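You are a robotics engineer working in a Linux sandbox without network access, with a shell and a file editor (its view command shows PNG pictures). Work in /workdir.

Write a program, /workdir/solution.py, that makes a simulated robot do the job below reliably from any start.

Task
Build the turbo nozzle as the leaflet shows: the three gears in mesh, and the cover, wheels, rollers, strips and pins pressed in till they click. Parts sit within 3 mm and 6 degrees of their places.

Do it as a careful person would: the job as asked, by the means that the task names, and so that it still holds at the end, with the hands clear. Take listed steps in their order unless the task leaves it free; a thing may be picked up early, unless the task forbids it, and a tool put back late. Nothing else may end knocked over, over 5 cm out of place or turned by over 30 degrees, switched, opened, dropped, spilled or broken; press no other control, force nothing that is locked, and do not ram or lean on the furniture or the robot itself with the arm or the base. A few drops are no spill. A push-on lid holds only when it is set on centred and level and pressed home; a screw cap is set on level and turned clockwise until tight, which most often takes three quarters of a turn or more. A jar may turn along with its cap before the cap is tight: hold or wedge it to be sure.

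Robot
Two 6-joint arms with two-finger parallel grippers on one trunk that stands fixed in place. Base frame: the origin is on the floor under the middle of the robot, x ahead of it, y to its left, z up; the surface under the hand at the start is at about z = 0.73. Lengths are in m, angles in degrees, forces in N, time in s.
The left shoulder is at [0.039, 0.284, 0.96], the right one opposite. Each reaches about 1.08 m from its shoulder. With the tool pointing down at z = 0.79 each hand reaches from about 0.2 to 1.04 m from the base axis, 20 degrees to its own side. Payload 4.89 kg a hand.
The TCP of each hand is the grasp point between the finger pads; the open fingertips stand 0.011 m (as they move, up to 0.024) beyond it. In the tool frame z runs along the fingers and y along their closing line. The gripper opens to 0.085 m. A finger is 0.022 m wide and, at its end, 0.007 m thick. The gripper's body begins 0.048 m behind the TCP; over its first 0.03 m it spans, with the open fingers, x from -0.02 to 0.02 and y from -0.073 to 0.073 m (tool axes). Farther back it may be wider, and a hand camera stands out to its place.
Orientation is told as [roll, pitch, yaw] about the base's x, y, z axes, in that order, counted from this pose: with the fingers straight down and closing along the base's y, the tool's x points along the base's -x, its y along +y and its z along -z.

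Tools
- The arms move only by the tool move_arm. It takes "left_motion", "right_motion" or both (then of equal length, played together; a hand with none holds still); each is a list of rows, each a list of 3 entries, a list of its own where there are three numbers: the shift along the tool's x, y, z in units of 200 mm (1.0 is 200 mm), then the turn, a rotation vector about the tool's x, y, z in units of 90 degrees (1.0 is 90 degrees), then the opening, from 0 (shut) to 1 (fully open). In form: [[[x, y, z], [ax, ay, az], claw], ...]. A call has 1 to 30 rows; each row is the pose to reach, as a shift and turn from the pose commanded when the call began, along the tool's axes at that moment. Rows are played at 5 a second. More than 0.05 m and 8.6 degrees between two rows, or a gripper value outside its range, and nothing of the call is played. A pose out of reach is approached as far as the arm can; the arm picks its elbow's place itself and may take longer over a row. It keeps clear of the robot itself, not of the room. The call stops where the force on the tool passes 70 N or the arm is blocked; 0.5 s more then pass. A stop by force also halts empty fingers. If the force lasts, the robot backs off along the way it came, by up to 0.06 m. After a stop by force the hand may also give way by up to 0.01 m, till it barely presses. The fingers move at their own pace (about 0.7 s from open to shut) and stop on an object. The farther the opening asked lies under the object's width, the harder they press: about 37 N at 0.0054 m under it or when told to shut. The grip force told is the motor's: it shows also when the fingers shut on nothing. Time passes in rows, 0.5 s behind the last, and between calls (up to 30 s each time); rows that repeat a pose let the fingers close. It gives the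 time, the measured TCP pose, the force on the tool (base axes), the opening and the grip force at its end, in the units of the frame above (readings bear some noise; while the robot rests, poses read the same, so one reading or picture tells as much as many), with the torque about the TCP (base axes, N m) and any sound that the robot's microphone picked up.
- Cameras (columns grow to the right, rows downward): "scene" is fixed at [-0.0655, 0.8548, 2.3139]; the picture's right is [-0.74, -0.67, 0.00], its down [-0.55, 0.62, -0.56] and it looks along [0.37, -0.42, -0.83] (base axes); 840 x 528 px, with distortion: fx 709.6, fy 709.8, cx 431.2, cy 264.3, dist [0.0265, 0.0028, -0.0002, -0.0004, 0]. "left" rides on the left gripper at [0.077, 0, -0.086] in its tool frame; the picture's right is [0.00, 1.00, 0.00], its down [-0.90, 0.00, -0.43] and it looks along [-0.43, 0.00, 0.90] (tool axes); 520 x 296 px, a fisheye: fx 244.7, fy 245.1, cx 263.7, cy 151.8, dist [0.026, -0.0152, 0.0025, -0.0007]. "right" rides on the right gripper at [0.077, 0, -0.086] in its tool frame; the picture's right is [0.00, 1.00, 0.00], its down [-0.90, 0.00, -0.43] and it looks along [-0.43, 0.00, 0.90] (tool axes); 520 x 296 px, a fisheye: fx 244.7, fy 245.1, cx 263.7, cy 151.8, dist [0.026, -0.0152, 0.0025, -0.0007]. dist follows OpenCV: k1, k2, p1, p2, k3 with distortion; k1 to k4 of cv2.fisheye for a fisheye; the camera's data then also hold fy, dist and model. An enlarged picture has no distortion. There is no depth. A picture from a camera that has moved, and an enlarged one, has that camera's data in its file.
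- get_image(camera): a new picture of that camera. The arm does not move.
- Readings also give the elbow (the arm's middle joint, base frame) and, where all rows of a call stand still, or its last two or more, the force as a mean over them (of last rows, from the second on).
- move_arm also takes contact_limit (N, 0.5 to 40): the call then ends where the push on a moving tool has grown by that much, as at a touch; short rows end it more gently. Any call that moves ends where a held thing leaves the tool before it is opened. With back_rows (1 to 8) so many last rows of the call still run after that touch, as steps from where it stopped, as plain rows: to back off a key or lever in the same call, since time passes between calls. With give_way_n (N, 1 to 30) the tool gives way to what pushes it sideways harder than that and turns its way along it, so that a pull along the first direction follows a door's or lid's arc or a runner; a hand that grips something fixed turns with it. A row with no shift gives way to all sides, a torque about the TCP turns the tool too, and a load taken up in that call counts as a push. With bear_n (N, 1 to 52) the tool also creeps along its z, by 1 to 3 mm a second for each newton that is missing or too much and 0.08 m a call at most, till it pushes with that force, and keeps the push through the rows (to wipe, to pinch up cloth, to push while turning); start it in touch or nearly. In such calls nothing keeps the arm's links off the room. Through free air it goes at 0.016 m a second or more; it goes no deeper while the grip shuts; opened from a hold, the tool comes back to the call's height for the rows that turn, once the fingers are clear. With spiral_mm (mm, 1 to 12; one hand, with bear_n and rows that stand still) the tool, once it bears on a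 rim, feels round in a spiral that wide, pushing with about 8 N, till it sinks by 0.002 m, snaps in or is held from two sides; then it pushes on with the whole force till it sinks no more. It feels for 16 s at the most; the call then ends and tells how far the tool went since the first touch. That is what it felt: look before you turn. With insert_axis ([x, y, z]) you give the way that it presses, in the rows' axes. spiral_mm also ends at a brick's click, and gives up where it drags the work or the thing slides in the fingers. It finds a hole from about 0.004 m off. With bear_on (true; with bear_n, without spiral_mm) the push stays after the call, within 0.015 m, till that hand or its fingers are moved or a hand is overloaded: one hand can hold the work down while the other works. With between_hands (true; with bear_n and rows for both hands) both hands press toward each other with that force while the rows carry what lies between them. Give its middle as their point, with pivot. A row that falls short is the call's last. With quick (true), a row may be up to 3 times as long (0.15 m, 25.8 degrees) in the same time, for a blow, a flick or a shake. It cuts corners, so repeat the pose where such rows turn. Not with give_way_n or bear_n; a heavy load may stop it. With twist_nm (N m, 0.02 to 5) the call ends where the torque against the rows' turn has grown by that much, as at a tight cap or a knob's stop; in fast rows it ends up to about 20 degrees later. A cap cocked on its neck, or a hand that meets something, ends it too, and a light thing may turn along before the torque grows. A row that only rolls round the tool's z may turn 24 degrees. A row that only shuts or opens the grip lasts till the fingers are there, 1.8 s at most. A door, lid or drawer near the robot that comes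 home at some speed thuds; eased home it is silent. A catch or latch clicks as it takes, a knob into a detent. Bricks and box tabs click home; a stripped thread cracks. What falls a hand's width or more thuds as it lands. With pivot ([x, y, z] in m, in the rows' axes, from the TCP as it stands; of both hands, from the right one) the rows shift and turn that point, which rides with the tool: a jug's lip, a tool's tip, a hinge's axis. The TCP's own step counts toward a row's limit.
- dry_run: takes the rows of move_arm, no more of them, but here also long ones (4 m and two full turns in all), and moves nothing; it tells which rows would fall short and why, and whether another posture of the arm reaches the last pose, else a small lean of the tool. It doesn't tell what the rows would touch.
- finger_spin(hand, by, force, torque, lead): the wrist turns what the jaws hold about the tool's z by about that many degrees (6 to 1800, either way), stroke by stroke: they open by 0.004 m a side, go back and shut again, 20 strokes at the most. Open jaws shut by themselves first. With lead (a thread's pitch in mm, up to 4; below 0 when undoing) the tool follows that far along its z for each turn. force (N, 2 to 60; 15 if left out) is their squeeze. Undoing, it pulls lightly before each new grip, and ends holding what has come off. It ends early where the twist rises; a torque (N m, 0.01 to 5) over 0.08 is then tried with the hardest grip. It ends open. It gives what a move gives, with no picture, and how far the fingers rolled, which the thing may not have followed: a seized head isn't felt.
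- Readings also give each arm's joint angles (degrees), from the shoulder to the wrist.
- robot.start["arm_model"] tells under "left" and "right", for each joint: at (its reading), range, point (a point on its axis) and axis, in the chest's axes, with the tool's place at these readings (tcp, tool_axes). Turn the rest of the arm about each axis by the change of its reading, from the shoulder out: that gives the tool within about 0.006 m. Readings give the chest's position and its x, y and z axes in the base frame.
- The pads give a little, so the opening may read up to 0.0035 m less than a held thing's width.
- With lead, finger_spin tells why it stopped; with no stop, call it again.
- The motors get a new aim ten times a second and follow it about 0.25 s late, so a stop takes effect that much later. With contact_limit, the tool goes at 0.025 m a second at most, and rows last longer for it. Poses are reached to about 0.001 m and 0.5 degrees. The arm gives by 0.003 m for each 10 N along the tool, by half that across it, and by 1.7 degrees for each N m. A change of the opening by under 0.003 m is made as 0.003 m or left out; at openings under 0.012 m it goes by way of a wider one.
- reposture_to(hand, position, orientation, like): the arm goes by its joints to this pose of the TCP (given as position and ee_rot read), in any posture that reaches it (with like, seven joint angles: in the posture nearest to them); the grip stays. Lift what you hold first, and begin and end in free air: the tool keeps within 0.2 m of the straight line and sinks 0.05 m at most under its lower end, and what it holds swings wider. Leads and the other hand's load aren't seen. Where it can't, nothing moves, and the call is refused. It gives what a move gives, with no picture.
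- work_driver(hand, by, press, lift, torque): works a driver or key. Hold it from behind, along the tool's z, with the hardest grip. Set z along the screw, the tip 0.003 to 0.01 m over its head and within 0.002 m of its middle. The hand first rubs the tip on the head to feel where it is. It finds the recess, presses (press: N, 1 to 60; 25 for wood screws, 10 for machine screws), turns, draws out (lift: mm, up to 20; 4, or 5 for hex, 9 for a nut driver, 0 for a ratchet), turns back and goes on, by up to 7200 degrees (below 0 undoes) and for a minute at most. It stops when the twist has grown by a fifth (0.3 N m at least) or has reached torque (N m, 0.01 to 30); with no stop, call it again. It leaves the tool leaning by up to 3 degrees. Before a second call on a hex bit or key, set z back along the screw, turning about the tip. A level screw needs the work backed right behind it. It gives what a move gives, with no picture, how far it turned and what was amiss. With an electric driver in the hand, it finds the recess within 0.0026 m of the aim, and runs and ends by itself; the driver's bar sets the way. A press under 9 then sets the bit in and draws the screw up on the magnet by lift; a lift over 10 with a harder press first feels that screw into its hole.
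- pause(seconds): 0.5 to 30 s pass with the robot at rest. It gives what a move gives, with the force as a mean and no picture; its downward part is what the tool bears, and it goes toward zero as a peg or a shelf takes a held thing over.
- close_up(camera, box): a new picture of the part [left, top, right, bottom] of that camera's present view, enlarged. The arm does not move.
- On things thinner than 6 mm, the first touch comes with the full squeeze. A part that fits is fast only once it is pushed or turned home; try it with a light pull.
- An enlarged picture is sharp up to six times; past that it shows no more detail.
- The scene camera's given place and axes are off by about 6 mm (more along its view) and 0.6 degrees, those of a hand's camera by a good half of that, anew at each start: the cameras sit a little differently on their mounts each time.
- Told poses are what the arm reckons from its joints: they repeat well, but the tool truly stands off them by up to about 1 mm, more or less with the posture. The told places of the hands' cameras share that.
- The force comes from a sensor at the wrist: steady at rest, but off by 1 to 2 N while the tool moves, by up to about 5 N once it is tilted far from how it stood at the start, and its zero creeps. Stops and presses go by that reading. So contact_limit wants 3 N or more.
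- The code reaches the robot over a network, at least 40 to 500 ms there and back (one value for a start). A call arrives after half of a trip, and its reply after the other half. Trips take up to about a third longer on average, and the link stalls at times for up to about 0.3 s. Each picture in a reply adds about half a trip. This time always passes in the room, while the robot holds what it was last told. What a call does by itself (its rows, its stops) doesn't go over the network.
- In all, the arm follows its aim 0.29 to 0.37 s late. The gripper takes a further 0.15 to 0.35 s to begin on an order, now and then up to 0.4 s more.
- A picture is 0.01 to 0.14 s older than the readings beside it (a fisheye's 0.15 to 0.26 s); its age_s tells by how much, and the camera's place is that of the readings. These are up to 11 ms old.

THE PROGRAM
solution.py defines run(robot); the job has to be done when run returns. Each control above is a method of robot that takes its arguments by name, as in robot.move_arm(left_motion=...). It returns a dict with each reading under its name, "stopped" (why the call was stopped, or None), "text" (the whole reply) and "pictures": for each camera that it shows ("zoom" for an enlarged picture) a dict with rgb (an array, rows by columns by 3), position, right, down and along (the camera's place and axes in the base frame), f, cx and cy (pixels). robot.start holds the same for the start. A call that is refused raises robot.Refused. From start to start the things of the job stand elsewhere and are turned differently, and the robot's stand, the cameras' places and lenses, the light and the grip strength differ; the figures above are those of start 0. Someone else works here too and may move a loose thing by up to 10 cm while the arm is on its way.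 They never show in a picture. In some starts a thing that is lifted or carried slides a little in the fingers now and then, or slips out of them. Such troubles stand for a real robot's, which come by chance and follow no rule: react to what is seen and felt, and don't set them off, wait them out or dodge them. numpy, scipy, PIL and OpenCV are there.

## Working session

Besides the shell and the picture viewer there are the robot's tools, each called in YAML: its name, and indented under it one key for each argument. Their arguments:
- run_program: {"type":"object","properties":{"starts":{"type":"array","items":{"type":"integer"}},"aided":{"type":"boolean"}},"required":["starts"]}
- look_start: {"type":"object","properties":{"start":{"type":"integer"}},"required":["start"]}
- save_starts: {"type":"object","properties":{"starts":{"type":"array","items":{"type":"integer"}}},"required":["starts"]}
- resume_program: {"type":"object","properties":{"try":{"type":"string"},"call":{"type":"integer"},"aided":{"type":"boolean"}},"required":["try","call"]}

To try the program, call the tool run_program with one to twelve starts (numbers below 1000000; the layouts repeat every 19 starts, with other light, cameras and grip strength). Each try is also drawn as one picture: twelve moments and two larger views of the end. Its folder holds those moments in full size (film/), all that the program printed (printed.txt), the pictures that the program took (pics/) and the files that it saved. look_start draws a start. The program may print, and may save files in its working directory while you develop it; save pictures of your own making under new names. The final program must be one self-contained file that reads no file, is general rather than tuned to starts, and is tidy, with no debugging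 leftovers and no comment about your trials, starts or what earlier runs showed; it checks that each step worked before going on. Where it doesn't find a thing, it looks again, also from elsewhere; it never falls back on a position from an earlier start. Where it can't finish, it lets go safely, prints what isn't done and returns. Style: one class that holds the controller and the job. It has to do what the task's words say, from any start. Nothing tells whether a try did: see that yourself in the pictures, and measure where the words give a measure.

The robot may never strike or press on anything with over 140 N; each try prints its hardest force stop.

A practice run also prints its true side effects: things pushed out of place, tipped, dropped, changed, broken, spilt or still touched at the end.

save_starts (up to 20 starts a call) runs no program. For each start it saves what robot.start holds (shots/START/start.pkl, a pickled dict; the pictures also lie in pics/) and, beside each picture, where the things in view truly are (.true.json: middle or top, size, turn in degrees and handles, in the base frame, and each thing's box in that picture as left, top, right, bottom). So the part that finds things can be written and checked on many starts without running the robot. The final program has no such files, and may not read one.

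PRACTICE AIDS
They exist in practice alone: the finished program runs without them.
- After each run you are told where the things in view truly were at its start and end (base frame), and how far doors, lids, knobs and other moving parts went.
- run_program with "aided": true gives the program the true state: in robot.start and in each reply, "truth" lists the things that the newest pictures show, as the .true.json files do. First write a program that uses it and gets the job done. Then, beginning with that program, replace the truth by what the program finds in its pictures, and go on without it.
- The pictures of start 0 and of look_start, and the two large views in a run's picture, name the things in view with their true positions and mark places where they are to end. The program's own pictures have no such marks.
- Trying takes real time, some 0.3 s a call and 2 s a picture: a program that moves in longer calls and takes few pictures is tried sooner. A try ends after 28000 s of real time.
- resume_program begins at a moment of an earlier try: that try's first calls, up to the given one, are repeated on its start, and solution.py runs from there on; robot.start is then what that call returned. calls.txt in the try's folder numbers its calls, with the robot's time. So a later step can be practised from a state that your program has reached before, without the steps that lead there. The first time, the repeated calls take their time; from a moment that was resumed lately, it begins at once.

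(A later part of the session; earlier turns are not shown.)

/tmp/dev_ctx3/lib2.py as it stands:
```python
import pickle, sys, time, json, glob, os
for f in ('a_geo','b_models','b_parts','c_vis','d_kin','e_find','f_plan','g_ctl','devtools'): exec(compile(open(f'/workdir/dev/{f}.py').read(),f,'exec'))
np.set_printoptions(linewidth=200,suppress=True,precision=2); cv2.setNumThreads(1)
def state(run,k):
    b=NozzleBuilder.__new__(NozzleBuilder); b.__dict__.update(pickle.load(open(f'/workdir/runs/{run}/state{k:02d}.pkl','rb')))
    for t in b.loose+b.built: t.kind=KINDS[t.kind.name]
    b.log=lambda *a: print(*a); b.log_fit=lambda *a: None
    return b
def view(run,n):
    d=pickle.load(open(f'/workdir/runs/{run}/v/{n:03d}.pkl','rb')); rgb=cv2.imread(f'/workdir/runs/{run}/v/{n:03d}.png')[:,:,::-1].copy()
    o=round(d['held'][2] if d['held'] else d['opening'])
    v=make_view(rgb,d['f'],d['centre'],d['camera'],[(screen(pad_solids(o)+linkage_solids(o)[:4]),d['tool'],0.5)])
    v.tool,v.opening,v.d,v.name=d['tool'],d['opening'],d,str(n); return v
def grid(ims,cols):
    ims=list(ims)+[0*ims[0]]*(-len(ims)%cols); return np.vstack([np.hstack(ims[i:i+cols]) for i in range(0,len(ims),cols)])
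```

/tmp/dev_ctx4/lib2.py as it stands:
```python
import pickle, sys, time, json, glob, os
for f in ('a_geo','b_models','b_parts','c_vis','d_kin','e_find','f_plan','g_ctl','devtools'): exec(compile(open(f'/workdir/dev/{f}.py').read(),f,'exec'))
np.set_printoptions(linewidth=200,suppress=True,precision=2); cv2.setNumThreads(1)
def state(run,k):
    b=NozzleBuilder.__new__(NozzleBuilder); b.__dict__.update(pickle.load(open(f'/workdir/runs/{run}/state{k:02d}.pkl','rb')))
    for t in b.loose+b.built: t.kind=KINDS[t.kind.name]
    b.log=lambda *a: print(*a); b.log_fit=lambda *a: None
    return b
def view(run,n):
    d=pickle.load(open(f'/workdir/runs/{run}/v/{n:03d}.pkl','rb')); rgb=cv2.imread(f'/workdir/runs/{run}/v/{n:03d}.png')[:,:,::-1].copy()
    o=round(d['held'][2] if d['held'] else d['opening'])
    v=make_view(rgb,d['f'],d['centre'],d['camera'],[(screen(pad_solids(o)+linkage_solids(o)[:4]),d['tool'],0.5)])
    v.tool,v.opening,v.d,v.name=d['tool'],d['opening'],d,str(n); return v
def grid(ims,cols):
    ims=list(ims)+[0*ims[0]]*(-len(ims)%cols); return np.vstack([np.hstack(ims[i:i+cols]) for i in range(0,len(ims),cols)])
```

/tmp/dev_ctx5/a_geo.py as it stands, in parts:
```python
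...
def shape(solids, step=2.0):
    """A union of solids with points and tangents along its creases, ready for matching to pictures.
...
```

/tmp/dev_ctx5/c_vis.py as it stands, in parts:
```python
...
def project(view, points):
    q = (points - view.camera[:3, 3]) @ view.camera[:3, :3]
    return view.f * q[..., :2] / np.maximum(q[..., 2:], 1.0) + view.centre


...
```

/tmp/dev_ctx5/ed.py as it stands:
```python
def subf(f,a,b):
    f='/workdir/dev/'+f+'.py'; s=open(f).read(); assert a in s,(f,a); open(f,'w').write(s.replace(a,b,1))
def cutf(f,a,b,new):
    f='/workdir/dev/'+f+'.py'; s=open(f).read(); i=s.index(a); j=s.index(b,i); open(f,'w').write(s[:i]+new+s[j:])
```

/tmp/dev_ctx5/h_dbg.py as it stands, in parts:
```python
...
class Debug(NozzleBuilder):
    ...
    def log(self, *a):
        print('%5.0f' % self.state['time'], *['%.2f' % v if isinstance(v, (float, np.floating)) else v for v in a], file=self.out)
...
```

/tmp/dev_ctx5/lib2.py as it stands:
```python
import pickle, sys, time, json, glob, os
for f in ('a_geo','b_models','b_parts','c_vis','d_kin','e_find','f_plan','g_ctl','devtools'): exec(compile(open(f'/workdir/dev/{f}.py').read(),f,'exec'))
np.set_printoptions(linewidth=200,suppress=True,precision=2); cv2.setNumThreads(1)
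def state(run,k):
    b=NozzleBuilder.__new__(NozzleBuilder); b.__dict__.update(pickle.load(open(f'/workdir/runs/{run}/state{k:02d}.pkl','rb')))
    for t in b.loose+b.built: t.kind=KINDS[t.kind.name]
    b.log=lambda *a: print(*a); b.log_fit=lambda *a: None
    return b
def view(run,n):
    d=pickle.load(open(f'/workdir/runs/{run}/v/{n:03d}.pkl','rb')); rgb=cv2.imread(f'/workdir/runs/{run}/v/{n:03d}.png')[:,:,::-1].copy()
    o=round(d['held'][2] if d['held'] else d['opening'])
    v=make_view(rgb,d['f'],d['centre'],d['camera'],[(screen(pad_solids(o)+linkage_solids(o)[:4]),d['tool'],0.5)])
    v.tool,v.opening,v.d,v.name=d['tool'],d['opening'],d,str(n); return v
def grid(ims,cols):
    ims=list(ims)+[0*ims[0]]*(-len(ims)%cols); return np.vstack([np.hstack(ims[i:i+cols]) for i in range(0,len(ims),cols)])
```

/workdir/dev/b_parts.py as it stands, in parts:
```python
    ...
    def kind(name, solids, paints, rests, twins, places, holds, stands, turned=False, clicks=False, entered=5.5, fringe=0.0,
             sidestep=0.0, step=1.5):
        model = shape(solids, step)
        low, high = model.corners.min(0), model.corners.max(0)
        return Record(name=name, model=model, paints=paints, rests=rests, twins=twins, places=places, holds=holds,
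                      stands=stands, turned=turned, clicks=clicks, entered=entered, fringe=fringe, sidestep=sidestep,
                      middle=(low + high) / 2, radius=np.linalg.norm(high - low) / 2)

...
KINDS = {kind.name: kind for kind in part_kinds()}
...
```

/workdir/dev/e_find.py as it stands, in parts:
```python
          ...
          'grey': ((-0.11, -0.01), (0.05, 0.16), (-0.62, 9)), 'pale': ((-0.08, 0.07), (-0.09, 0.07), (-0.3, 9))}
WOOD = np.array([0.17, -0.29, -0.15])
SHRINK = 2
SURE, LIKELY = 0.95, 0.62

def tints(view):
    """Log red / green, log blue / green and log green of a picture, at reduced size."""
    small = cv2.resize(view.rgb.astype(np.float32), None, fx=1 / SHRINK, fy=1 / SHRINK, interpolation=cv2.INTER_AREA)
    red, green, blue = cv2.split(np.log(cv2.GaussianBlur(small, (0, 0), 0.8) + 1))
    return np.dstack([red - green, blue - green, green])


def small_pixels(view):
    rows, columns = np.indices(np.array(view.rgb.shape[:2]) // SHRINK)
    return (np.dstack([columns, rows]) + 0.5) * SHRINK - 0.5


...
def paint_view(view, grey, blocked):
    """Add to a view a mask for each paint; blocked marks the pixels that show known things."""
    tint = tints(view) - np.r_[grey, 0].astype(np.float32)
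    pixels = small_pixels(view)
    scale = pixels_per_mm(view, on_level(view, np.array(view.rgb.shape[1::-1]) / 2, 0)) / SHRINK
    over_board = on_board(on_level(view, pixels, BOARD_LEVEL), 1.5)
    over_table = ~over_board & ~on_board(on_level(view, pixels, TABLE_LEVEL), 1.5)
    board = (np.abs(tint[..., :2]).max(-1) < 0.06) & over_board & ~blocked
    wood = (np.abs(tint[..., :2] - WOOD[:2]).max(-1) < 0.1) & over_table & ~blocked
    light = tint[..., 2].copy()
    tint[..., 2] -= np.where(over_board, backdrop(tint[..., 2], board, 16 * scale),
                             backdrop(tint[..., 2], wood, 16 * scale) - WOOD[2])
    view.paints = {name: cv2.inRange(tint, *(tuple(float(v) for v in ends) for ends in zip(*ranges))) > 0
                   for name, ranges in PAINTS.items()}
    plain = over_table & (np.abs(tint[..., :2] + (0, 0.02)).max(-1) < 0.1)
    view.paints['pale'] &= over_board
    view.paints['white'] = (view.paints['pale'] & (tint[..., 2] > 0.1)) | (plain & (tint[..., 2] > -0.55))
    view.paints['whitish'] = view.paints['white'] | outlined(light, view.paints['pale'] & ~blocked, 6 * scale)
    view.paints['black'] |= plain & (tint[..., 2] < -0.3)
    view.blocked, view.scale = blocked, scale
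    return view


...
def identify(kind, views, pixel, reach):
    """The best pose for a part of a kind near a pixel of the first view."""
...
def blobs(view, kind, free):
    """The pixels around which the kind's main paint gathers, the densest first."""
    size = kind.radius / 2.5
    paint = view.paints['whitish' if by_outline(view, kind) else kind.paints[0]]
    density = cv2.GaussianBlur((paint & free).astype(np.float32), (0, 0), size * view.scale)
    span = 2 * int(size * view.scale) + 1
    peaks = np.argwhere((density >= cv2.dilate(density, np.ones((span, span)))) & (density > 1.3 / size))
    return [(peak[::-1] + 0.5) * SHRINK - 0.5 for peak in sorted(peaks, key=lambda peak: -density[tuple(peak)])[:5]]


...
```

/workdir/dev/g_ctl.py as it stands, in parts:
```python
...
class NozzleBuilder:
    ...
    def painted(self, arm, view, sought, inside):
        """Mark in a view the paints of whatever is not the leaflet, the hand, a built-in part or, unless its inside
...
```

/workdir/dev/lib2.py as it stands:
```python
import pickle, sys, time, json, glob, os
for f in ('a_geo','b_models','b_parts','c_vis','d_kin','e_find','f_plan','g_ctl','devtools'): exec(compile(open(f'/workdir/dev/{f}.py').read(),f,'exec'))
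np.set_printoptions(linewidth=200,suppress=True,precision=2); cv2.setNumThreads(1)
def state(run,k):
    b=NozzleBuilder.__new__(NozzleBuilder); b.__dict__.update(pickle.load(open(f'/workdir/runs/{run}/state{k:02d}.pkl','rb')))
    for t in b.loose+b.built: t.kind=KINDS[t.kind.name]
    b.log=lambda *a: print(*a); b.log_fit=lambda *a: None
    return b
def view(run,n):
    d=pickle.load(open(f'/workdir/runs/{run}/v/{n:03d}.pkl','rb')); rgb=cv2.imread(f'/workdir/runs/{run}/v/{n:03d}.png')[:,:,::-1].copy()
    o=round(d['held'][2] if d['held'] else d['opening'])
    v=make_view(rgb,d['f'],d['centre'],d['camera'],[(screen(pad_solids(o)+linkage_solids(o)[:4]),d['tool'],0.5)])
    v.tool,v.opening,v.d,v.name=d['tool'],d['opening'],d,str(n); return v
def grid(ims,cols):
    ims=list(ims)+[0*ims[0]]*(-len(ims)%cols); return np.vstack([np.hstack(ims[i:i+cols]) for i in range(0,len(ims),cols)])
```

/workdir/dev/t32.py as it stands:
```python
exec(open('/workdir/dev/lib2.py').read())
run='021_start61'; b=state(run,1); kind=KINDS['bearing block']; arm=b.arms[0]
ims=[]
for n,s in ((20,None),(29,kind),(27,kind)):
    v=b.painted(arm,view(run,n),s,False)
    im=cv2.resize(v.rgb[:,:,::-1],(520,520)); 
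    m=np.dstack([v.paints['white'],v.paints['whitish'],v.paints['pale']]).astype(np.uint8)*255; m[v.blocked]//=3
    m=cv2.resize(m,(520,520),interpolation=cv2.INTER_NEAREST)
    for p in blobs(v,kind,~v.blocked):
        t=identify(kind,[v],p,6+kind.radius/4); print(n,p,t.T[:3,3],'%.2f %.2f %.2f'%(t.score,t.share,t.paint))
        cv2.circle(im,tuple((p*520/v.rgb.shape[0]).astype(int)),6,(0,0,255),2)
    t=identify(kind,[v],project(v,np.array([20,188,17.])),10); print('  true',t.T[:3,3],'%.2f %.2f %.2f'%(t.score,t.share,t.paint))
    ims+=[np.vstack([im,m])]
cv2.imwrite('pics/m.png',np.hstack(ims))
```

View /workdir/pics/m.png

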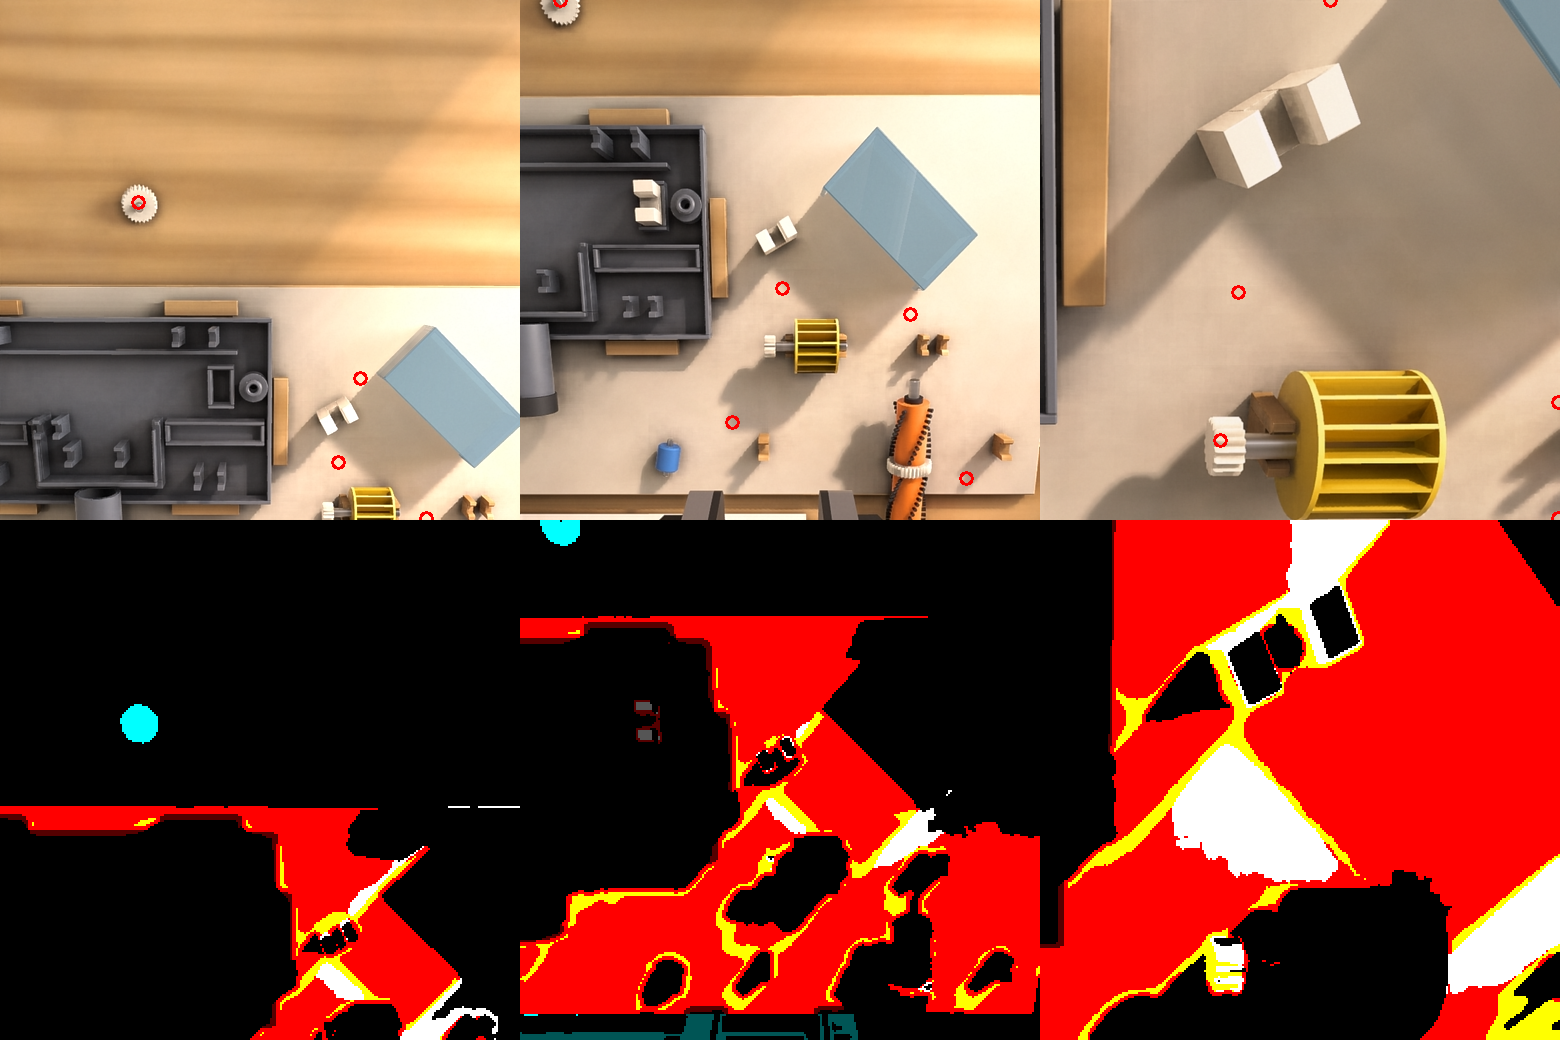

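```bash
cd /workdir; export OMP_NUM_THREADS=1 OPENBLAS_NUM_THREADS=1; cat > dev/t33.py <<'E'
exec(open('/workdir/dev/lib2.py').read())
run='021_start61'; b=state(run,1); arm=b.arms[0]
print(arm.grey,b.arms[1].grey)
v=view(run,27); s=v.rgb.shape[0]/520; t=tints(v)
for p in ((207,150),(295,105),(175,150),(100,100),(200,290),(350,250),(130,210),(300,10)):
    x,y=int(p[0]*s),int(p[1]*s); print(p,v.rgb[y,x],t[y//2,x//2]-np.r_[arm.grey,0])
v=view(run,29); s=v.rgb.shape[0]/520; t=tints(v)
for p in ((450,130),(480,300),(300,130),(270,228)):
    x,y=int(p[0]*s),int(p[1]*s); print(p,v.rgb[y,x],t[y//2,x//2]-np.r_[arm.grey,0])
arm=b.arms[1]; kind=KINDS['sole']; b.built=[]
for n in (7,8):
    v=b.painted(arm,view(run,n),None,False)
    print(n,[ (k,int(m.sum())) for k,m in v.paints.items()], v.scale)
    for p in blobs(v,kind,~v.blocked):
        t=identify(kind,[v],p,6+kind.radius/4); print(n,p,t.T[:3,3],'%.2f %.2f %.2f'%(t.score,t.share,t.paint))
    t=identify(kind,[v],project(v,np.array([180,-255,20.])),10); print('  true',t.T[:3,3],'%.2f %.2f %.2f'%(t.score,t.share,t.paint))
E
python3 dev/t33.py; for r in runs/020* runs/021*; do echo -n "$(basename $r): "; awk '/=== step 0/{exit} /scan/{print}' $r/log.txt | grep -oE "\('(sole|brush roll|cover)', [^)]*\)" | sed -E "s/\('([a-z]+)[^]]*\], /\1 /; s/\)//" | tr '\n' ';'; echo; done
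```

```text
[ 0.13 -0.15] [ 0.08 -0.13]
(207, 150) [250 239 222] [-0.09  0.08  5.48]
(295, 105) [251 241 227] [-0.09  0.09  5.48]
(175, 150) [149 125 102] [ 0.04 -0.06  4.82]
(100, 100) [205 174 147] [ 0.03 -0.02  5.17]
(200, 290) [229 200 171] [ 0.   -0.01  5.3 ]
(350, 250) [150 128 106] [ 0.02 -0.04  4.87]
(130, 210) [144 125 106] [ 0.01 -0.01  4.83]
(300, 10) [229 200 169] [-0.   -0.02  5.31]
(450, 130) [255 254 231] [-0.13  0.05  5.54]
(480, 300) [253 243 216] [-0.09  0.03  5.5 ]
(300, 130) [255 235 206] [-0.05  0.02  5.46]
(270, 228) [255 255 244] [-0.13  0.1   5.54]
7 [('red', 652), ('orange', 39), ('yellow', 0), ('blue', 188), ('glass', 37), ('black', 6604), ('grey', 16186), ('pale', 22215), ('white', 14436), ('whitish', 15394)] 0.6776627013065067
7 [ 0.5 96.5] [  81.21 -292.97   11.92] -0.02 0.30 0.12
  true [ 179.75 -235.53   12.72] 1.00 0.87 0.47
8 [('red', 496), ('orange', 1), ('yellow', 0), ('blue', 148), ('glass', 22), ('black', 907), ('grey', 2136), ('pale', 14700), ('white', 2775), ('whitish', 3136)] 0.6770527841459937
8 [518.5 104.5] [ 125.73 -241.44   11.82] -0.10 0.27 0.09
  true [ 179.82 -235.88   12.35] 1.02 0.85 0.60
020_start38: sole 1.11;sole 1.05;cover 0.87;cover 1.11;
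020_start46: sole 1.07;sole 0.99;brush 0.92;brush 0.91;cover 1.37;cover 0.93;
020_start47: sole 1.01;sole 0.91;brush 0.92;brush 0.97;cover 1.0;cover 1.09;
020_start48: sole 1.0;brush 0.97;brush 0.87;cover 1.31;cover 0.92;
020_start49: sole 0.93;sole 0.97;brush 1.05;cover 1.08;cover 1.03;
020_start50: sole 1.11;sole 1.03;brush 0.79;cover 1.33;
020_start51: sole 0.93;brush 0.81;brush 0.86;cover 1.05;cover 1.25;
020_start52: sole 1.1;sole 1.01;brush 0.98;brush 0.86;cover 1.16;cover 0.82;
020_start53: sole 1.08;sole 1.01;brush 0.74;brush 1.15;cover 1.26;cover 1.13;
020_start54: sole 1.09;sole 1.01;brush 0.81;brush 0.81;cover 0.97;cover 1.22;
020_start55: sole 1.06;sole 0.97;brush 1.01;brush 0.83;cover 1.33;
020_start56: sole 1.02;brush 0.99;brush 0.99;cover 1.06;cover 0.87;
021_start57: sole 1.04;brush 0.81;brush 1.08;cover 0.93;cover 1.15;
021_start58: sole 1.02;sole 1.02;brush 0.99;brush 0.93;cover 1.03;cover 1.07;
021_start59: sole 1.04;brush 1.03;brush 0.97;cover 1.01;cover 1.16;
021_start60: sole 1.05;sole 1.08;brush 0.97;brush 0.97;cover 1.35;cover 0.89;
021_start61: brush 0.74;brush 0.88;cover 0.74;cover 1.25;cover 1.2;
021_start62: sole 1.01;brush 1.01;brush 0.95;cover 1.04;cover 1.27;
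021_start63: sole 1.03;sole 1.01;brush 0.99;brush 0.94;cover 0.91;cover 1.22;
021_start64: sole 0.65;brush 0.92;brush 0.91;cover 1.12;
021_start68: sole 0.97;sole 1.03;brush 1.07;cover 1.3;cover 1.13;
021_start70: sole 0.98;brush 1.04;brush 0.79;cover 0.81;cover 1.32;
021_start72: sole 1.07;sole 0.98;brush 1.12;cover 1.28;cover 1.11;
021_start73: sole 1.07;sole 1.01;brush 0.8;brush 0.84;cover 0.87;cover 1.15;
```

```bash
cd /workdir; cat dev/f_plan.py; cat dev/x4.py
```

```text
# ---------------------------------------------------------------- planning grips (housing's frame)

CELL, MAP_REACH, TALLEST = 0.5, 190, 52.0
MARGINS, MARGIN_COSTS = (0.6, 1.3, 2.5, 4.5), (np.inf, 5.0, 1.8, 0.6, 0.0)
HOVER, RELEASE_GAP = 32.0, 4.0


def relief(placed, middle):
    """Height maps of the scene around a spot, one for each margin; placed lists (solids, pose, growth)."""
    corner = middle[:2] - MAP_REACH
    ticks = np.arange(0, 2 * MAP_REACH, CELL)
    grid = np.stack(np.meshgrid(corner[0] + ticks, corner[1] + ticks, indexing='ij'), -1).astype(np.float32)
    top = level_at(grid).astype(np.float32)
    for solids, T, growth in placed:
        for solid in solids:
            spots = carry(T, solid.corners)[:, :2] - corner
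            low, high = np.clip([(spots.min(0) - growth) / CELL, (spots.max(0) + growth) / CELL + 2], 0, len(ticks)).astype(int)
            window = np.s_[low[0]:high[0], low[1]:high[1]]
            normals = solid.normals @ T[:3, :3].T
            rise = np.where(np.abs(normals[:, 2]) < 1e-4, 1e-4, normals[:, 2])
            heights = (solid.offsets + growth + normals @ T[:3, 3] - grid[window] @ normals[:, :2].T) / rise
            roof, floor = heights[..., rise > 0].min(-1), heights[..., rise < 0].max(-1)
            top[window] = np.where(roof >= floor, np.maximum(top[window], roof), top[window])
    maps = []
    for margin in MARGINS:
        size = 2 * int(round(margin / CELL)) + 1
        level = cv2.dilate(top, cv2.getStructuringElement(cv2.MORPH_ELLIPSE, (size, size))) + min(margin, 0.5 * margin + 0.7)
        maps.append(np.pad(level, 1, constant_values=TALLEST))
    return Record(corner=corner - 1.5 * CELL, maps=np.stack(maps).reshape(len(MARGINS), -1), size=len(ticks) + 2)


def skin(solids, spacing):
    """Points spread over the surfaces of some solids."""
    points = []
    for solid in solids:
        for a, b, c in solid.corners[ConvexHull(solid.corners).simplices]:
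            count = int(max(np.linalg.norm(b - a), np.linalg.norm(c - a), np.linalg.norm(c - b)) / spacing) + 1
            u, v = (w.reshape(-1, 1) / count for w in np.triu_indices(count + 1))
            points.append(a + v * (b - a) + u * (c - b))
    points = np.vstack([solid.corners for solid in solids] + points)
    return points[np.sort(np.unique(np.floor(points / spacing), axis=0, return_index=True)[1])]


@lru_cache(maxsize=None)
def hand_points(opening):
    """Points on the gripper: those near the fingertips, and the rest."""
    linkage, tip = linkage_solids(opening), fingertip(opening)
    fingers = np.vstack([skin(pad_solids(opening)[2:], 2.5), skin([linkage[0], linkage[2]], 4.0)])
    pads = np.vstack([solid.corners for solid in pad_solids(opening)])
    near = np.vstack([pads, fingers[fingers[:, 2] > tip - 14]])
    far = np.vstack([fingers[fingers[:, 2] <= tip - 14][::2], skin([linkage[1], linkage[3]], 10), skin(linkage[4:7], 12),
                     skin(linkage[7:], 45)])
    return near.astype(np.float32), far.astype(np.float32)


@lru_cache(maxsize=None)
def hand_corners(opening):
    corners = np.vstack([solid.corners for solid in pad_solids(opening) + linkage_solids(opening)])
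    return corners[ConvexHull(corners).vertices]


def placed_points(poses, points):
    return points @ poses[..., :3, :3].swapaxes(-1, -2).astype(np.float32) + poses[..., None, :3, 3].astype(np.float32)


def margins_kept(ground, poses, points):
    """For each tool pose, how many of the margins the points keep from the scene."""
    world = placed_points(poses, points)
    cells = np.clip(((world[..., :2] - ground.corner) / CELL).astype(np.int32), 0, ground.size - 1)
    cells = cells[..., 0] * ground.size + cells[..., 1]
    return sum((world[..., 2] > level[cells]).all(-1).astype(int) for level in ground.maps)


def room_to_spare(arm, poses, leaflet, opening=40):
    """How far, at tool poses, the arm stays from the end of its reach, the leaflet, the walls and the table."""
    stance = posture(arm, arm.frame @ poses)
    links = carry(inverse(arm.frame), stance.links)
    hand = placed_points(poses, hand_points(opening)[1][::4])
    gaps = [stance.spare, links[..., 2].min(-1) - 125]
    for points, margin in ((links, 70), (hand, 8)):
        nearest = np.minimum(depth_outside(leaflet, points), np.minimum(BACK_WALL - points[..., 0], points[..., 1] - SIDE_WALL))
        gaps.append(nearest.min(-1) - margin)
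    return np.min(gaps, 0)


@lru_cache(maxsize=None)
def grips_for(name):
    """All tool poses (in the part's frame) that hold a kind of part, with their widths and how poor each is."""
    kind = KINDS[name]
    body = skin(kind.model.solids, 2.0)
    poses, widths, costs = [], [], []
    for hold in kind.holds:
        closing, middle = np.eye(3)[hold.axis], hold.contact.mean(0)
        wider = body[np.abs((body - middle) @ closing) > hold.width / 2 + 0.4]
        wider = wider[np.abs((wider - middle) @ closing) < hold.width / 2 + 14]
        for angle in [0] if kind.turned and hold.axis == 1 else np.arange(0, 360, 7.5):
            ahead = spin(closing, angle) @ -Z
            across = np.cross(closing, ahead)
            first = np.min((hold.contact - middle) @ ahead)
            for depth in first + np.array([3.5, 4.5, 5.5, 6.5, 8, 10, 12, 15, 19]):
                for offset in (0, -3, 3, -6, 6, -9, 9):
                    tip = middle + depth * ahead + offset * across
                    inside = [pad_margin((tip - points) @ ahead, (points - tip) @ across) for points in (hold.contact, wider)]
                    bite, touching = inside[0].max(), hold.contact[inside[0] > 0.5]
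                    palm = body[((tip - body) @ ahead > 55) & (np.abs((body - tip) @ across) < 22)]
                    if bite < 2.5 or np.any(inside[1] > -1.2) or len(palm):
                        continue
                    spread = np.sqrt(touching.var(0).sum())
                    cost = 0.25 * max(6 - bite, 0) ** 2 + 0.6 * max(4.5 - spread, 0) + (offset / 9) ** 2
                    for s in (1, -1):
                        poses.append(pose(np.c_[s * across, s * closing, ahead], tip - fingertip(hold.width) * ahead))
                        widths.append(hold.width)
                        costs.append(cost + hold.cost)
    return Record(poses=np.array(poses), widths=np.array(widths), costs=np.array(costs))


def pad_margin(behind, sideways):
    """How far points lie inside the outline of a pad, given their distances behind its tip and beside its middle."""
    edge = 11 - np.abs(sideways)
    return np.minimum(np.minimum(behind, edge), (behind + edge - 3) / np.sqrt(2))


def levelled(kind, T):
    """A turned part's pose, rolled about its axis so that its x lies level."""
    if not kind.turned:
        return T
    level = unit(np.cross(T[:3, 1], Z)) if abs(T[2, 1]) < 0.999 else unit(np.cross(T[:3, 1], np.cross(X, T[:3, 1])))
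    return pose(np.c_[level, T[:3, 1], np.cross(level, T[:3, 1])], T[:3, 3])


def look_alikes(kind, T):
    """All poses in which the part fills the same room as in pose T."""
    rolls = np.arange(0, 360, 7.5) if kind.turned else [0]
    return np.array([levelled(kind, T) @ pose(twin @ spin(Y, roll)) for twin in kind.twins for roll in rolls])


def rolled_like(kind, T, other):
    """A turned part's pose, rolled about its axis to come nearest to another pose."""
    return T @ turn(Y, rotvec(inverse(T) @ other)[1]) if kind.turned else T


def misplacement(kind, T, other):
    """How far any point of a part lies between two of its poses; a turned part may roll."""
    corners = kind.model.corners
    return np.linalg.norm(carry(rolled_like(kind, T, other), corners) - carry(other, corners), axis=1).max()


def lean_costs(tools, weight):
    """A cost for tool poses that lean, most of all when one finger lies over the other."""
    tilt, slope = np.degrees(np.arccos(np.clip(-tools[..., 2, 2], -1, 1))), np.degrees(np.arcsin(np.abs(tools[..., 2, 1]).clip(0, 1)))
    return np.where((tilt < 62) & (slope < 42), weight * (tilt / 30) ** 2 + (slope / 14) ** 2, np.inf)


def stance_costs(arm, site, tools, width):
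    """The costs of tool poses at a site where the jaws close on or let go of a width, and the opening for each."""
    best, openings = np.full(len(tools), np.inf), np.zeros(len(tools))
    corners = placed_points(tools, hand_corners(round(width)))
    live = np.flatnonzero(corners[..., 2].min(-1) > TABLE_LEVEL + 0.5)
    kept = margins_kept(site.ground, tools[live], hand_points(round(width))[0])
    live, kept = live[kept > 0], kept[kept > 0]
    spare = np.minimum(*(room_to_spare(arm, tools[live] @ shift(0, 0, -back), site.leaflet) for back in (0, HOVER + 20)))
    live, kept, spare = live[spare > 0], kept[spare > 0], spare[spare > 0]
    stance = posture(arm, arm.frame @ tools[live])
    extra = (stance.angles[:, 3] / 170) ** 2 + np.maximum(1 - spare / 25, 0)
    for failed in site.failed:
        alike = np.abs(np.sum(tools[live, :3, 1:3] * failed[:3, 1:3], 1)).min(-1) > np.cos(np.radians(12))
        extra = extra + 4 * (alike & (np.linalg.norm(tools[live, :3, 3] - failed[:3, 3], axis=1) < 14))
    for gap, gap_cost in site.gaps:
        opening = round(min(width + gap, FULL_OPENING))
        near, far = (margins_kept(site.ground, tools[live], points) for points in hand_points(opening))
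        costs = np.take(MARGIN_COSTS, np.minimum(np.minimum(kept, near), np.take((0, 0, 1, 2, 4), far))) + gap_cost + extra
        better = costs < best[live]
        best[live[better]], openings[live[better]] = costs[better], opening
    return best, openings


def clear_at(arm, site, tool, width):
    """Whether the hand fits at a site in a pose that was not planned; the fingertips may just graze."""
    tools = np.array([shift(offset) @ tool for offset in 1.2 * np.array([Z, Z + X, Z - X, Z + Y, Z - Y])])
    return np.isfinite(stance_costs(arm, site, tools, width)[0] + lean_costs(tools, 0.0)).any()


def plan_transfer(arm, kind, source, target, ceiling=40.0):
    """The best grip that takes a part from one site to another: its cost, its width and, for both sites, the
    part's pose, the tool's pose and the opening. None if there is no such grip."""
    grips = grips_for(kind.name)
    sites = (target, source)
    leans = []
    for site in sites:
        rows = np.einsum('sj,gjk->gsk', site.poses[:, 2, :3], grips.poses[:, :3, :3])
        leans.append(lean_costs(np.broadcast_to(rows[..., None, :], rows.shape[:2] + (3, 3)), site.weight) + site.costs)
    bounds = grips.costs + leans[0].min(1) + leans[1].min(1)
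    order = np.argsort(bounds, kind='stable')
    best = None
    for start in range(0, len(order), 60):
        chunk = order[start:start + 60]
        chunk = chunk[bounds[chunk] < ceiling - 0.3]
        for width in np.unique(grips.widths[chunk]):
            batch, totals, ends = chunk[grips.widths[chunk] == width], bounds.copy(), []
            for site, lean in zip(sites, leans):
                extra = lean[batch] - lean[batch].min(1, keepdims=True)
                rows, columns = np.nonzero(extra < np.minimum(ceiling - totals[batch], 6)[:, None])
                costs, openings = np.full(extra.shape, np.inf), np.zeros(extra.shape)
                costs[rows, columns], openings[rows, columns] = \
                    stance_costs(arm, site, site.poses[columns] @ grips.poses[batch[rows]], width)
                chosen = np.argmin(costs + extra, 1)
                totals[batch] += (costs + extra)[np.arange(len(batch)), chosen]
                ends.append((site.poses[chosen], openings[np.arange(len(batch)), chosen]))
            i = np.argmin(totals[batch])
            if totals[batch[i]] < ceiling:
                ceiling, grip = totals[batch[i]], grips.poses[batch[i]]
                put, take = (Record(part=parts[i], tool=parts[i] @ grip, opening=openings[i]) for parts, openings in ends)
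                best = Record(arm=arm, cost=ceiling, grip=grip, width=width, take=take, put=put, site=target, final=False)
    return best


def site_of(poses, placed, leaflet, taking, costs=0.0, failed=()):
    """Where a part lies or is to lie, with the scene around it and the tool poses that did not work there."""
    gaps = ((12, 0.0), (8, 0.5), (5, 1.5)) if taking else ((7, 0.0), (RELEASE_GAP, 0.5))
    return Record(poses=poses, ground=relief(placed, poses[0, :3, 3]), leaflet=leaflet, gaps=gaps, costs=costs,
                  weight=1.0 if taking else 1.3, failed=failed)


def free_spots(placed, leaflet, near, side):
    """Roomy spots on the board or the table for setting a part down, the best first."""
    spots = np.stack(np.meshgrid(np.arange(-190.0, 200, 10), side * np.arange(-40.0, 500 if side > 0 else 380, 10), [0.0]), -1).reshape(-1, 3)
    room = np.abs(depth_outside(box(BOARD_X, BOARD_Y, (-200, 200)), spots)) + 12
    room = np.minimum(room, depth_outside(leaflet, spots) - 30)
    for solids, T, _ in placed:
        outlines = [solid.corners for solid in solids] if len(solids) < 100 else [np.vstack([s.corners for s in solids])]
        for corners in outlines:
            low, high = (end(carry(T, corners)[:, :2], 0) for end in (np.min, np.max))
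            room = np.minimum(room, np.linalg.norm(np.maximum(np.maximum(low - spots[:, :2], spots[:, :2] - high), 0), axis=1))
    merit = np.minimum(room, 75) - 0.06 * np.linalg.norm(spots[:, :2] - near[:2], axis=1) - 12 * ~on_board(spots)
    chosen = []
    for spot in spots[np.argsort(-merit)][:400]:
        if len(chosen) < 3 and all(np.linalg.norm(spot - other) > 70 for other in chosen):
            chosen.append(spot)
    return chosen


def set_down_site(kind, spot, placed, leaflet, side):
    """The ways to leave a part at a spot; those from which it is easily built in cost least. A part on its side is
    best taken again with its top toward the arm's own side, where the hand has room to lean."""
    poses, costs = [], []
    for rank, stand in enumerate(kind.stands):
        for yaw in range(-180, 180, 30):
            for roll in (0, 180) if kind.turned else (0,):
                poses.append(resting_pose(kind, spin(Z, yaw) @ stand @ spin(Y, roll), spot))
                costs.append(10 * rank + 3 * (1 - side * poses[-1][1, 2]) if rank else 0.4 * abs(np.sin(np.radians(yaw))))
    return site_of(np.array(poses), placed, leaflet, False, np.array(costs))


class Dropper(Debug):
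    """Practice only: lets a part fall over the housing once at each step from some step on."""
    def insert(self, arm, plan):
        k = len(self.built)
        if not hasattr(self, 'first'):
            seed = int(1e4 * self.robot.start['left_position'][0] + 7e4 * self.robot.start['right_position'][1]) % 100000
            self.rng, self.dropped = np.random.default_rng(seed), set()
            self.first = FIRST[seed % len(FIRST)]
            for i, k0 in enumerate(FIRST):
                try: os.mkdir('/workdir/dev/claim/%d' % i); self.first = k0; break
                except OSError: pass
            self.log('first drop at', self.first, os.getcwd())
        if k < self.first or k in self.dropped or arm.held.kind.name in ('sole',):
            return super().insert(arm, plan)
        self.dropped.add(k)
        back = unit(np.r_[arm.held.taken[:2, 3] - plan.put.tool[:2, 3], 0])
        goal = self.raised(arm, shift(back * self.rng.uniform(5, 45)) @ plan.put.tool)
        held = arm.held
        for T in self.viewpoints(arm, (20, 0, 20), 330, (15, 25, 35), offsets=(-90, 0, 90)):
            self.travel(arm, T); self.shoot(arm, (20, 0, 20), 165); self.log('reference pic', self.n)
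        self.travel(arm, goal)
        self.set_jaws(arm, min(held.width + 25, 85)); self.play(arm, [arm.ordered] * 5)
        self.log('DROPPED', held.kind.name, carry(self.tool(arm) @ inverse(held.grip), held.kind.middle))
        arm.held = None
        for T in self.viewpoints(arm, (20, 0, 20), 330, (15, 25, 35), offsets=(-90, 0, 90)):
            self.travel(arm, T); self.shoot(arm, (20, 0, 20), 165); self.log('after pic', self.n)
        truth = self.robot.get_image(camera=arm.name).get('truth', [])
        for t in (truth['things'] if isinstance(truth, dict) else truth):
            if isinstance(t, dict) and held.kind.name.split()[-1] in t.get('name', '') and 'centre' in t:
                self.log('   truth', t['name'], carry(inverse(arm.frame), 1000 * np.array(t['centre'])), t.get('yaw'), t.get('tilt'))
        self.travel(arm, goal)
        arm.held = held
        return False


FIRST = [0, 2, 3, 4, 5, 6, 8, 8, 9, 10, 10, 13]


def run(robot):
    cv2.setNumThreads(1)
    Dropper(robot).run()
```

```bash
cd /workdir; python3 dev/st.py 021 | cut -c1-260; grep -h "way round" runs/021*/log.txt | tr -s ' ' | tr '\n' ';'; ls shots | tr '\n' ' '
```

```text
57 5:FL.F 6:FL.vF
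58 6:FL.F 7:FL.F
59 
60 2:FCAF 8:vF~l 9:vF~
61 
62 2:FL…F~CAFCA~F~ 3:FL.F 4:FL.F 5:FL.F
63 0:FL.NvvF 1:FL.F 2:FL.?…?...??…F 3:FL.F 4:FL.F 5:FL.F
64 7:Fm?.F 13:vFL.F
68 1:Fhl 5:Fm?.F 8:vvF~ 9:vvF~ 10:vFL.F
70 8:vvF
72 2:...F 3:F~L.F 4:FL.F 5:FL.F
73 5:Fm?.F
 310 way round [0.92 0. ]; 385 way round [0.59 0.17]; 346 way round [0.86 0.05]; 296 way round [0.83 0.01]; 396 way round [0.82 0.16]; 623 way round [0.85 0.17]; 690 way round [0.79 0.33]; 188 way round [0.93 0.01]; 970 way round [0.77 0. ]; 1038 way round [0.1 0.59]; 390 way round [0.86 0.04]; 866 way round [0.69 0.59]; 369 way round [0.9 0.04]; 408 way round [0.12 0.82]; 284 way round [0.94 0.01]; 474 way round [0.76 0.41]; 548 way round [0.17 0.85]; 290 way round [0.71 0.02]; 324 way round [0.61 0. ];0 1 10 11 12 13 14 15 16 17 18 2 3 4 5 6 7 8 9 
```

```bash
cd /workdir; cp -r dev /tmp/dev_ctx6; cat > /tmp/e.py <<'E'
exec(open('/workdir/dev/ed.py').read())
F='/workdir/dev/e_find.py'; G='/workdir/dev/g_ctl.py'
subf(F,"""    tint = tints(view) - np.r_[grey, 0].astype(np.float32)
    pixels = small_pixels(view)
""","""    tint = tints(view) - np.r_[grey, 0].astype(np.float32)
    faded = -grey * np.clip((tint[..., 2:] - GLARE[0]) / (GLARE[1] - GLARE[0]), 0, 1)
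    tint[..., :2] -= np.clip(tint[..., :2], np.minimum(faded, 0), np.maximum(faded, 0))
    pixels = small_pixels(view)
""")
subf(F,"""WOOD = np.array([0.17, -0.29, -0.15])
""","""WOOD = np.array([0.17, -0.29, -0.15])
GLARE = np.log([205, 245])  # over this range of brightness, colours fade toward white
""")
subf(F,"(0, 0), size * view.scale)\n","(0, 0), size * view.scale, borderType=cv2.BORDER_CONSTANT)\n")
subf(F,"""    return [(peak[::-1] + 0.5) * SHRINK - 0.5 for peak in sorted(peaks, key=lambda peak: -density[tuple(peak)])[:5]]
""","""    peaks = sorted(peaks, key=lambda peak: -density[tuple(peak)])[:9 if view.sought is kind else 5]
    return [(peak[::-1] + 0.5) * SHRINK - 0.5 for peak in peaks]
""")
E
python3 /tmp/e.py; export OMP_NUM_THREADS=1 OPENBLAS_NUM_THREADS=1; python3 dev/t32.py; python3 dev/t33.py | tail -8
```

```text
20 [426.5 518.5] [105.56 260.67  11.94] 0.57 0.30 0.63
20 [138.5 202.5] [-133.4    41.23    4.05] 0.83 0.49 0.70
20 [338.5 462.5] [ 60.51 189.71  11.98] 0.97 0.60 0.72
20 [360.5 378.5] [-10.87 201.66  16.  ] 0.28 0.24 0.33
  true [ 21.   189.6   12.01] 0.11 0.56 0.00
29 [390.5 314.5] [ 76.98 284.48  11.99] 0.80 0.54 0.53
29 [40.5  0.5] [-131.47   39.7     3.99] 0.79 0.59 0.61
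29 [262.5 288.5] [ 61.32 189.21  12.01] 0.87 0.61 0.52
29 [212.5 422.5] [143.25 144.43  11.99] 0.60 0.38 0.45
29 [446.5 478.5] [208.59 320.55  11.99] 0.64 0.42 0.45
  true [  6.16 197.42  12.  ] 0.84 0.61 0.45
27 [198.5 292.5] [ 58.34 186.32  12.04] 0.62 0.39 0.58
27 [518.5 402.5] [ 97.41 276.27   5.76] 0.52 0.31 0.50
27 [290.5   0.5] [  8.24 196.63  11.88] 0.42 0.29 0.41
27 [518.5 518.5] [115.1  284.83  11.99] 0.26 0.48 0.23
27 [180.5 440.5] [105.01 191.63  16.13] 0.15 0.45 0.10
  true [  7.22 194.62  12.04] 0.54 0.36 0.45
(300, 130) [255 235 206] [-0.05  0.02  5.46]
(270, 228) [255 255 244] [-0.13  0.1   5.54]
7 [('red', 652), ('orange', 39), ('yellow', 0), ('blue', 188), ('glass', 37), ('black', 6604), ('grey', 16186), ('pale', 22215), ('white', 14436), ('whitish', 15394)] 0.6776627013065067
7 [ 0.5 96.5] [  81.21 -292.97   11.92] -0.02 0.30 0.12
  true [ 179.75 -235.53   12.72] 1.00 0.87 0.47
8 [('red', 496), ('orange', 1), ('yellow', 0), ('blue', 148), ('glass', 22), ('black', 907), ('grey', 2136), ('pale', 14700), ('white', 2775), ('whitish', 3136)] 0.6770527841459937
8 [518.5 104.5] [ 125.73 -241.44   11.82] -0.10 0.27 0.09
  true [ 179.82 -235.88   12.35] 1.02 0.85 0.60Traceback (most recent call last):
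  File "/tmp/e.py", line 3, in <module>
    subf(F,"""    tint = tints(view) - np.r_[grey, 0].astype(np.float32)
    ~~~~^^^^^^^^^^^^^^^^^^^^^^^^^^^^^^^^^^^^^^^^^^^^^^^^^^^^^^^^^^^^^^^^
        pixels = small_pixels(view)
        ^^^^^^^^^^^^^^^^^^^^^^^^^^^
    ...<3 lines>...
        pixels = small_pixels(view)
        ^^^^^^^^^^^^^^^^^^^^^^^^^^^
    """)
    ^^^^
  File "<string>", line 2, in subf
FileNotFoundError: [Errno 2] No such file or directory: '/workdir/dev//workdir/dev/e_find.py.py'
```

View /workdir/pics/m.png

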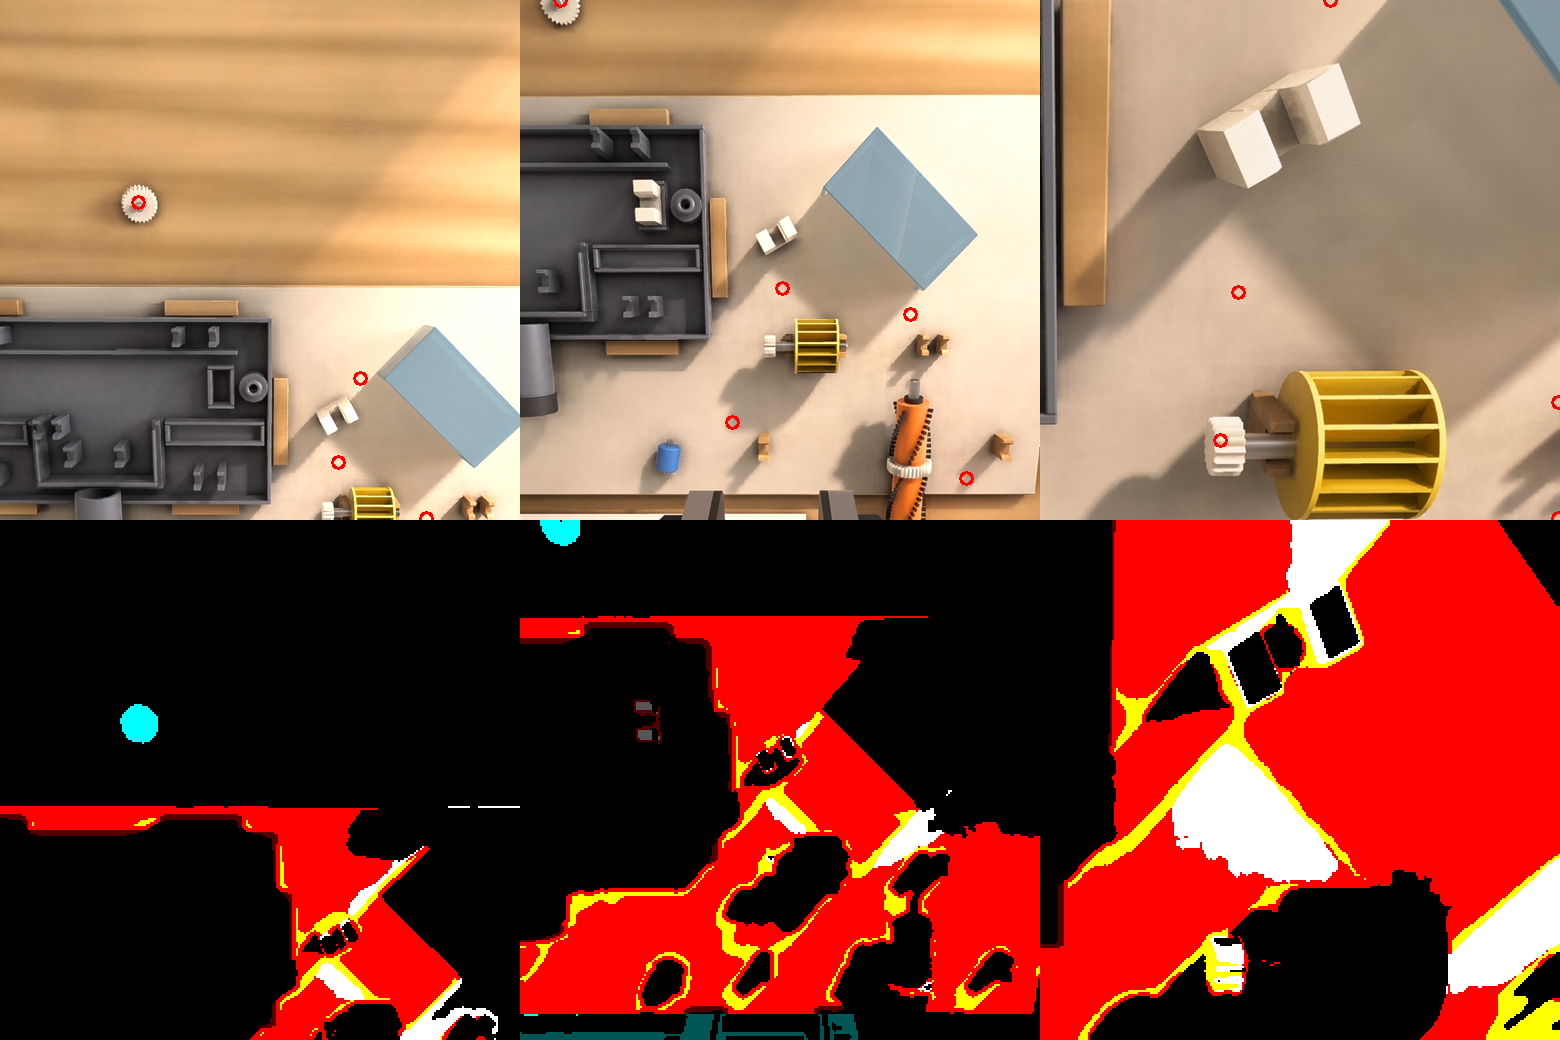

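```bash
cd /workdir; cat dev/ed.py; sed -i "s#F='/workdir/dev/e_find.py'; G='/workdir/dev/g_ctl.py'#F='e_find'; G='g_ctl'#" /tmp/e.py; python3 /tmp/e.py; export OMP_NUM_THREADS=1 OPENBLAS_NUM_THREADS=1; python3 dev/t32.py; python3 dev/t33.py | tail -8; python3 -c "
import cv2; im=cv2.imread('pics/m.png'); cv2.imwrite('pics/m.png',im[520:])"
```

```text
def subf(f,a,b):
    f='/workdir/dev/'+f+'.py'; s=open(f).read(); assert a in s,(f,a); open(f,'w').write(s.replace(a,b,1))
def cutf(f,a,b,new):
    f='/workdir/dev/'+f+'.py'; s=open(f).read(); i=s.index(a); j=s.index(b,i); open(f,'w').write(s[:i]+new+s[j:])
20 [138.5 202.5] [-133.4    41.23    4.05] 0.83 0.49 0.70
20 [438.5 492.5] [101.65 264.21  11.95] 0.23 0.28 0.29
20 [344.5 414.5] [ 22.24 186.62  16.13] 0.94 0.78 0.40
  true [ 22.22 186.65  16.13] 0.91 0.78 0.39
29 [40.5 10.5] [-133.65   44.51    0.04] 0.79 0.63 0.52
29 [264.5 286.5] [ 61.33 189.24  12.01] 0.84 0.61 0.45
29 [268.5 224.5] [ 21.92 185.75  16.11] 1.07 0.85 0.45
29 [370.5 324.5] [ 91.38 271.28  12.  ] 0.80 0.57 0.45
29 [212.5 422.5] [143.25 144.43  11.99] 0.60 0.38 0.45
29 [446.5 478.5] [208.59 320.55  11.99] 0.64 0.42 0.45
29 [ 62.5 382.5] [112.    30.24   5.55] 0.09 0.51 0.02
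29 [372.5 382.5] [122.29 278.55  12.02] 0.48 0.50 0.29
29 [214.5 478.5] [197.01 141.65  15.99] 0.51 0.29 0.45
  true [ 21.91 185.75  16.1 ] 1.07 0.84 0.45
27 [202.5 290.5] [ 61.96 186.29  12.34] 0.55 0.28 0.54
27 [278.5  72.5] [ 21.48 185.77  15.08] 1.05 0.82 0.46
27 [468.5 420.5] [ 92.16 273.58  12.25] 0.48 0.31 0.45
27 [180.5 438.5] [117.49 191.03  12.03] 0.19 0.48 0.14
  true [ 21.48 185.77  15.07] 1.05 0.82 0.46
(300, 130) [255 235 206] [-0.05  0.02  5.46]
(270, 228) [255 255 244] [-0.13  0.1   5.54]
7 [('red', 652), ('orange', 39), ('yellow', 0), ('blue', 188), ('glass', 37), ('black', 6604), ('grey', 14142), ('pale', 22215), ('white', 14486), ('whitish', 15444)] 0.6776627013065067
7 [106.5 250.5] [ 179.75 -235.54   12.71] 1.00 0.87 0.47
  true [ 179.75 -235.53   12.72] 1.00 0.87 0.47
8 [('red', 496), ('orange', 1), ('yellow', 0), ('blue', 148), ('glass', 22), ('black', 907), ('grey', 2092), ('pale', 14700), ('white', 2775), ('whitish', 3136)] 0.6770527841459937
8 [480.5 112.5] [ 111.35 -247.77   11.55] -0.16 0.24 0.06
  true [ 179.82 -235.88   12.35] 1.02 0.85 0.60
```

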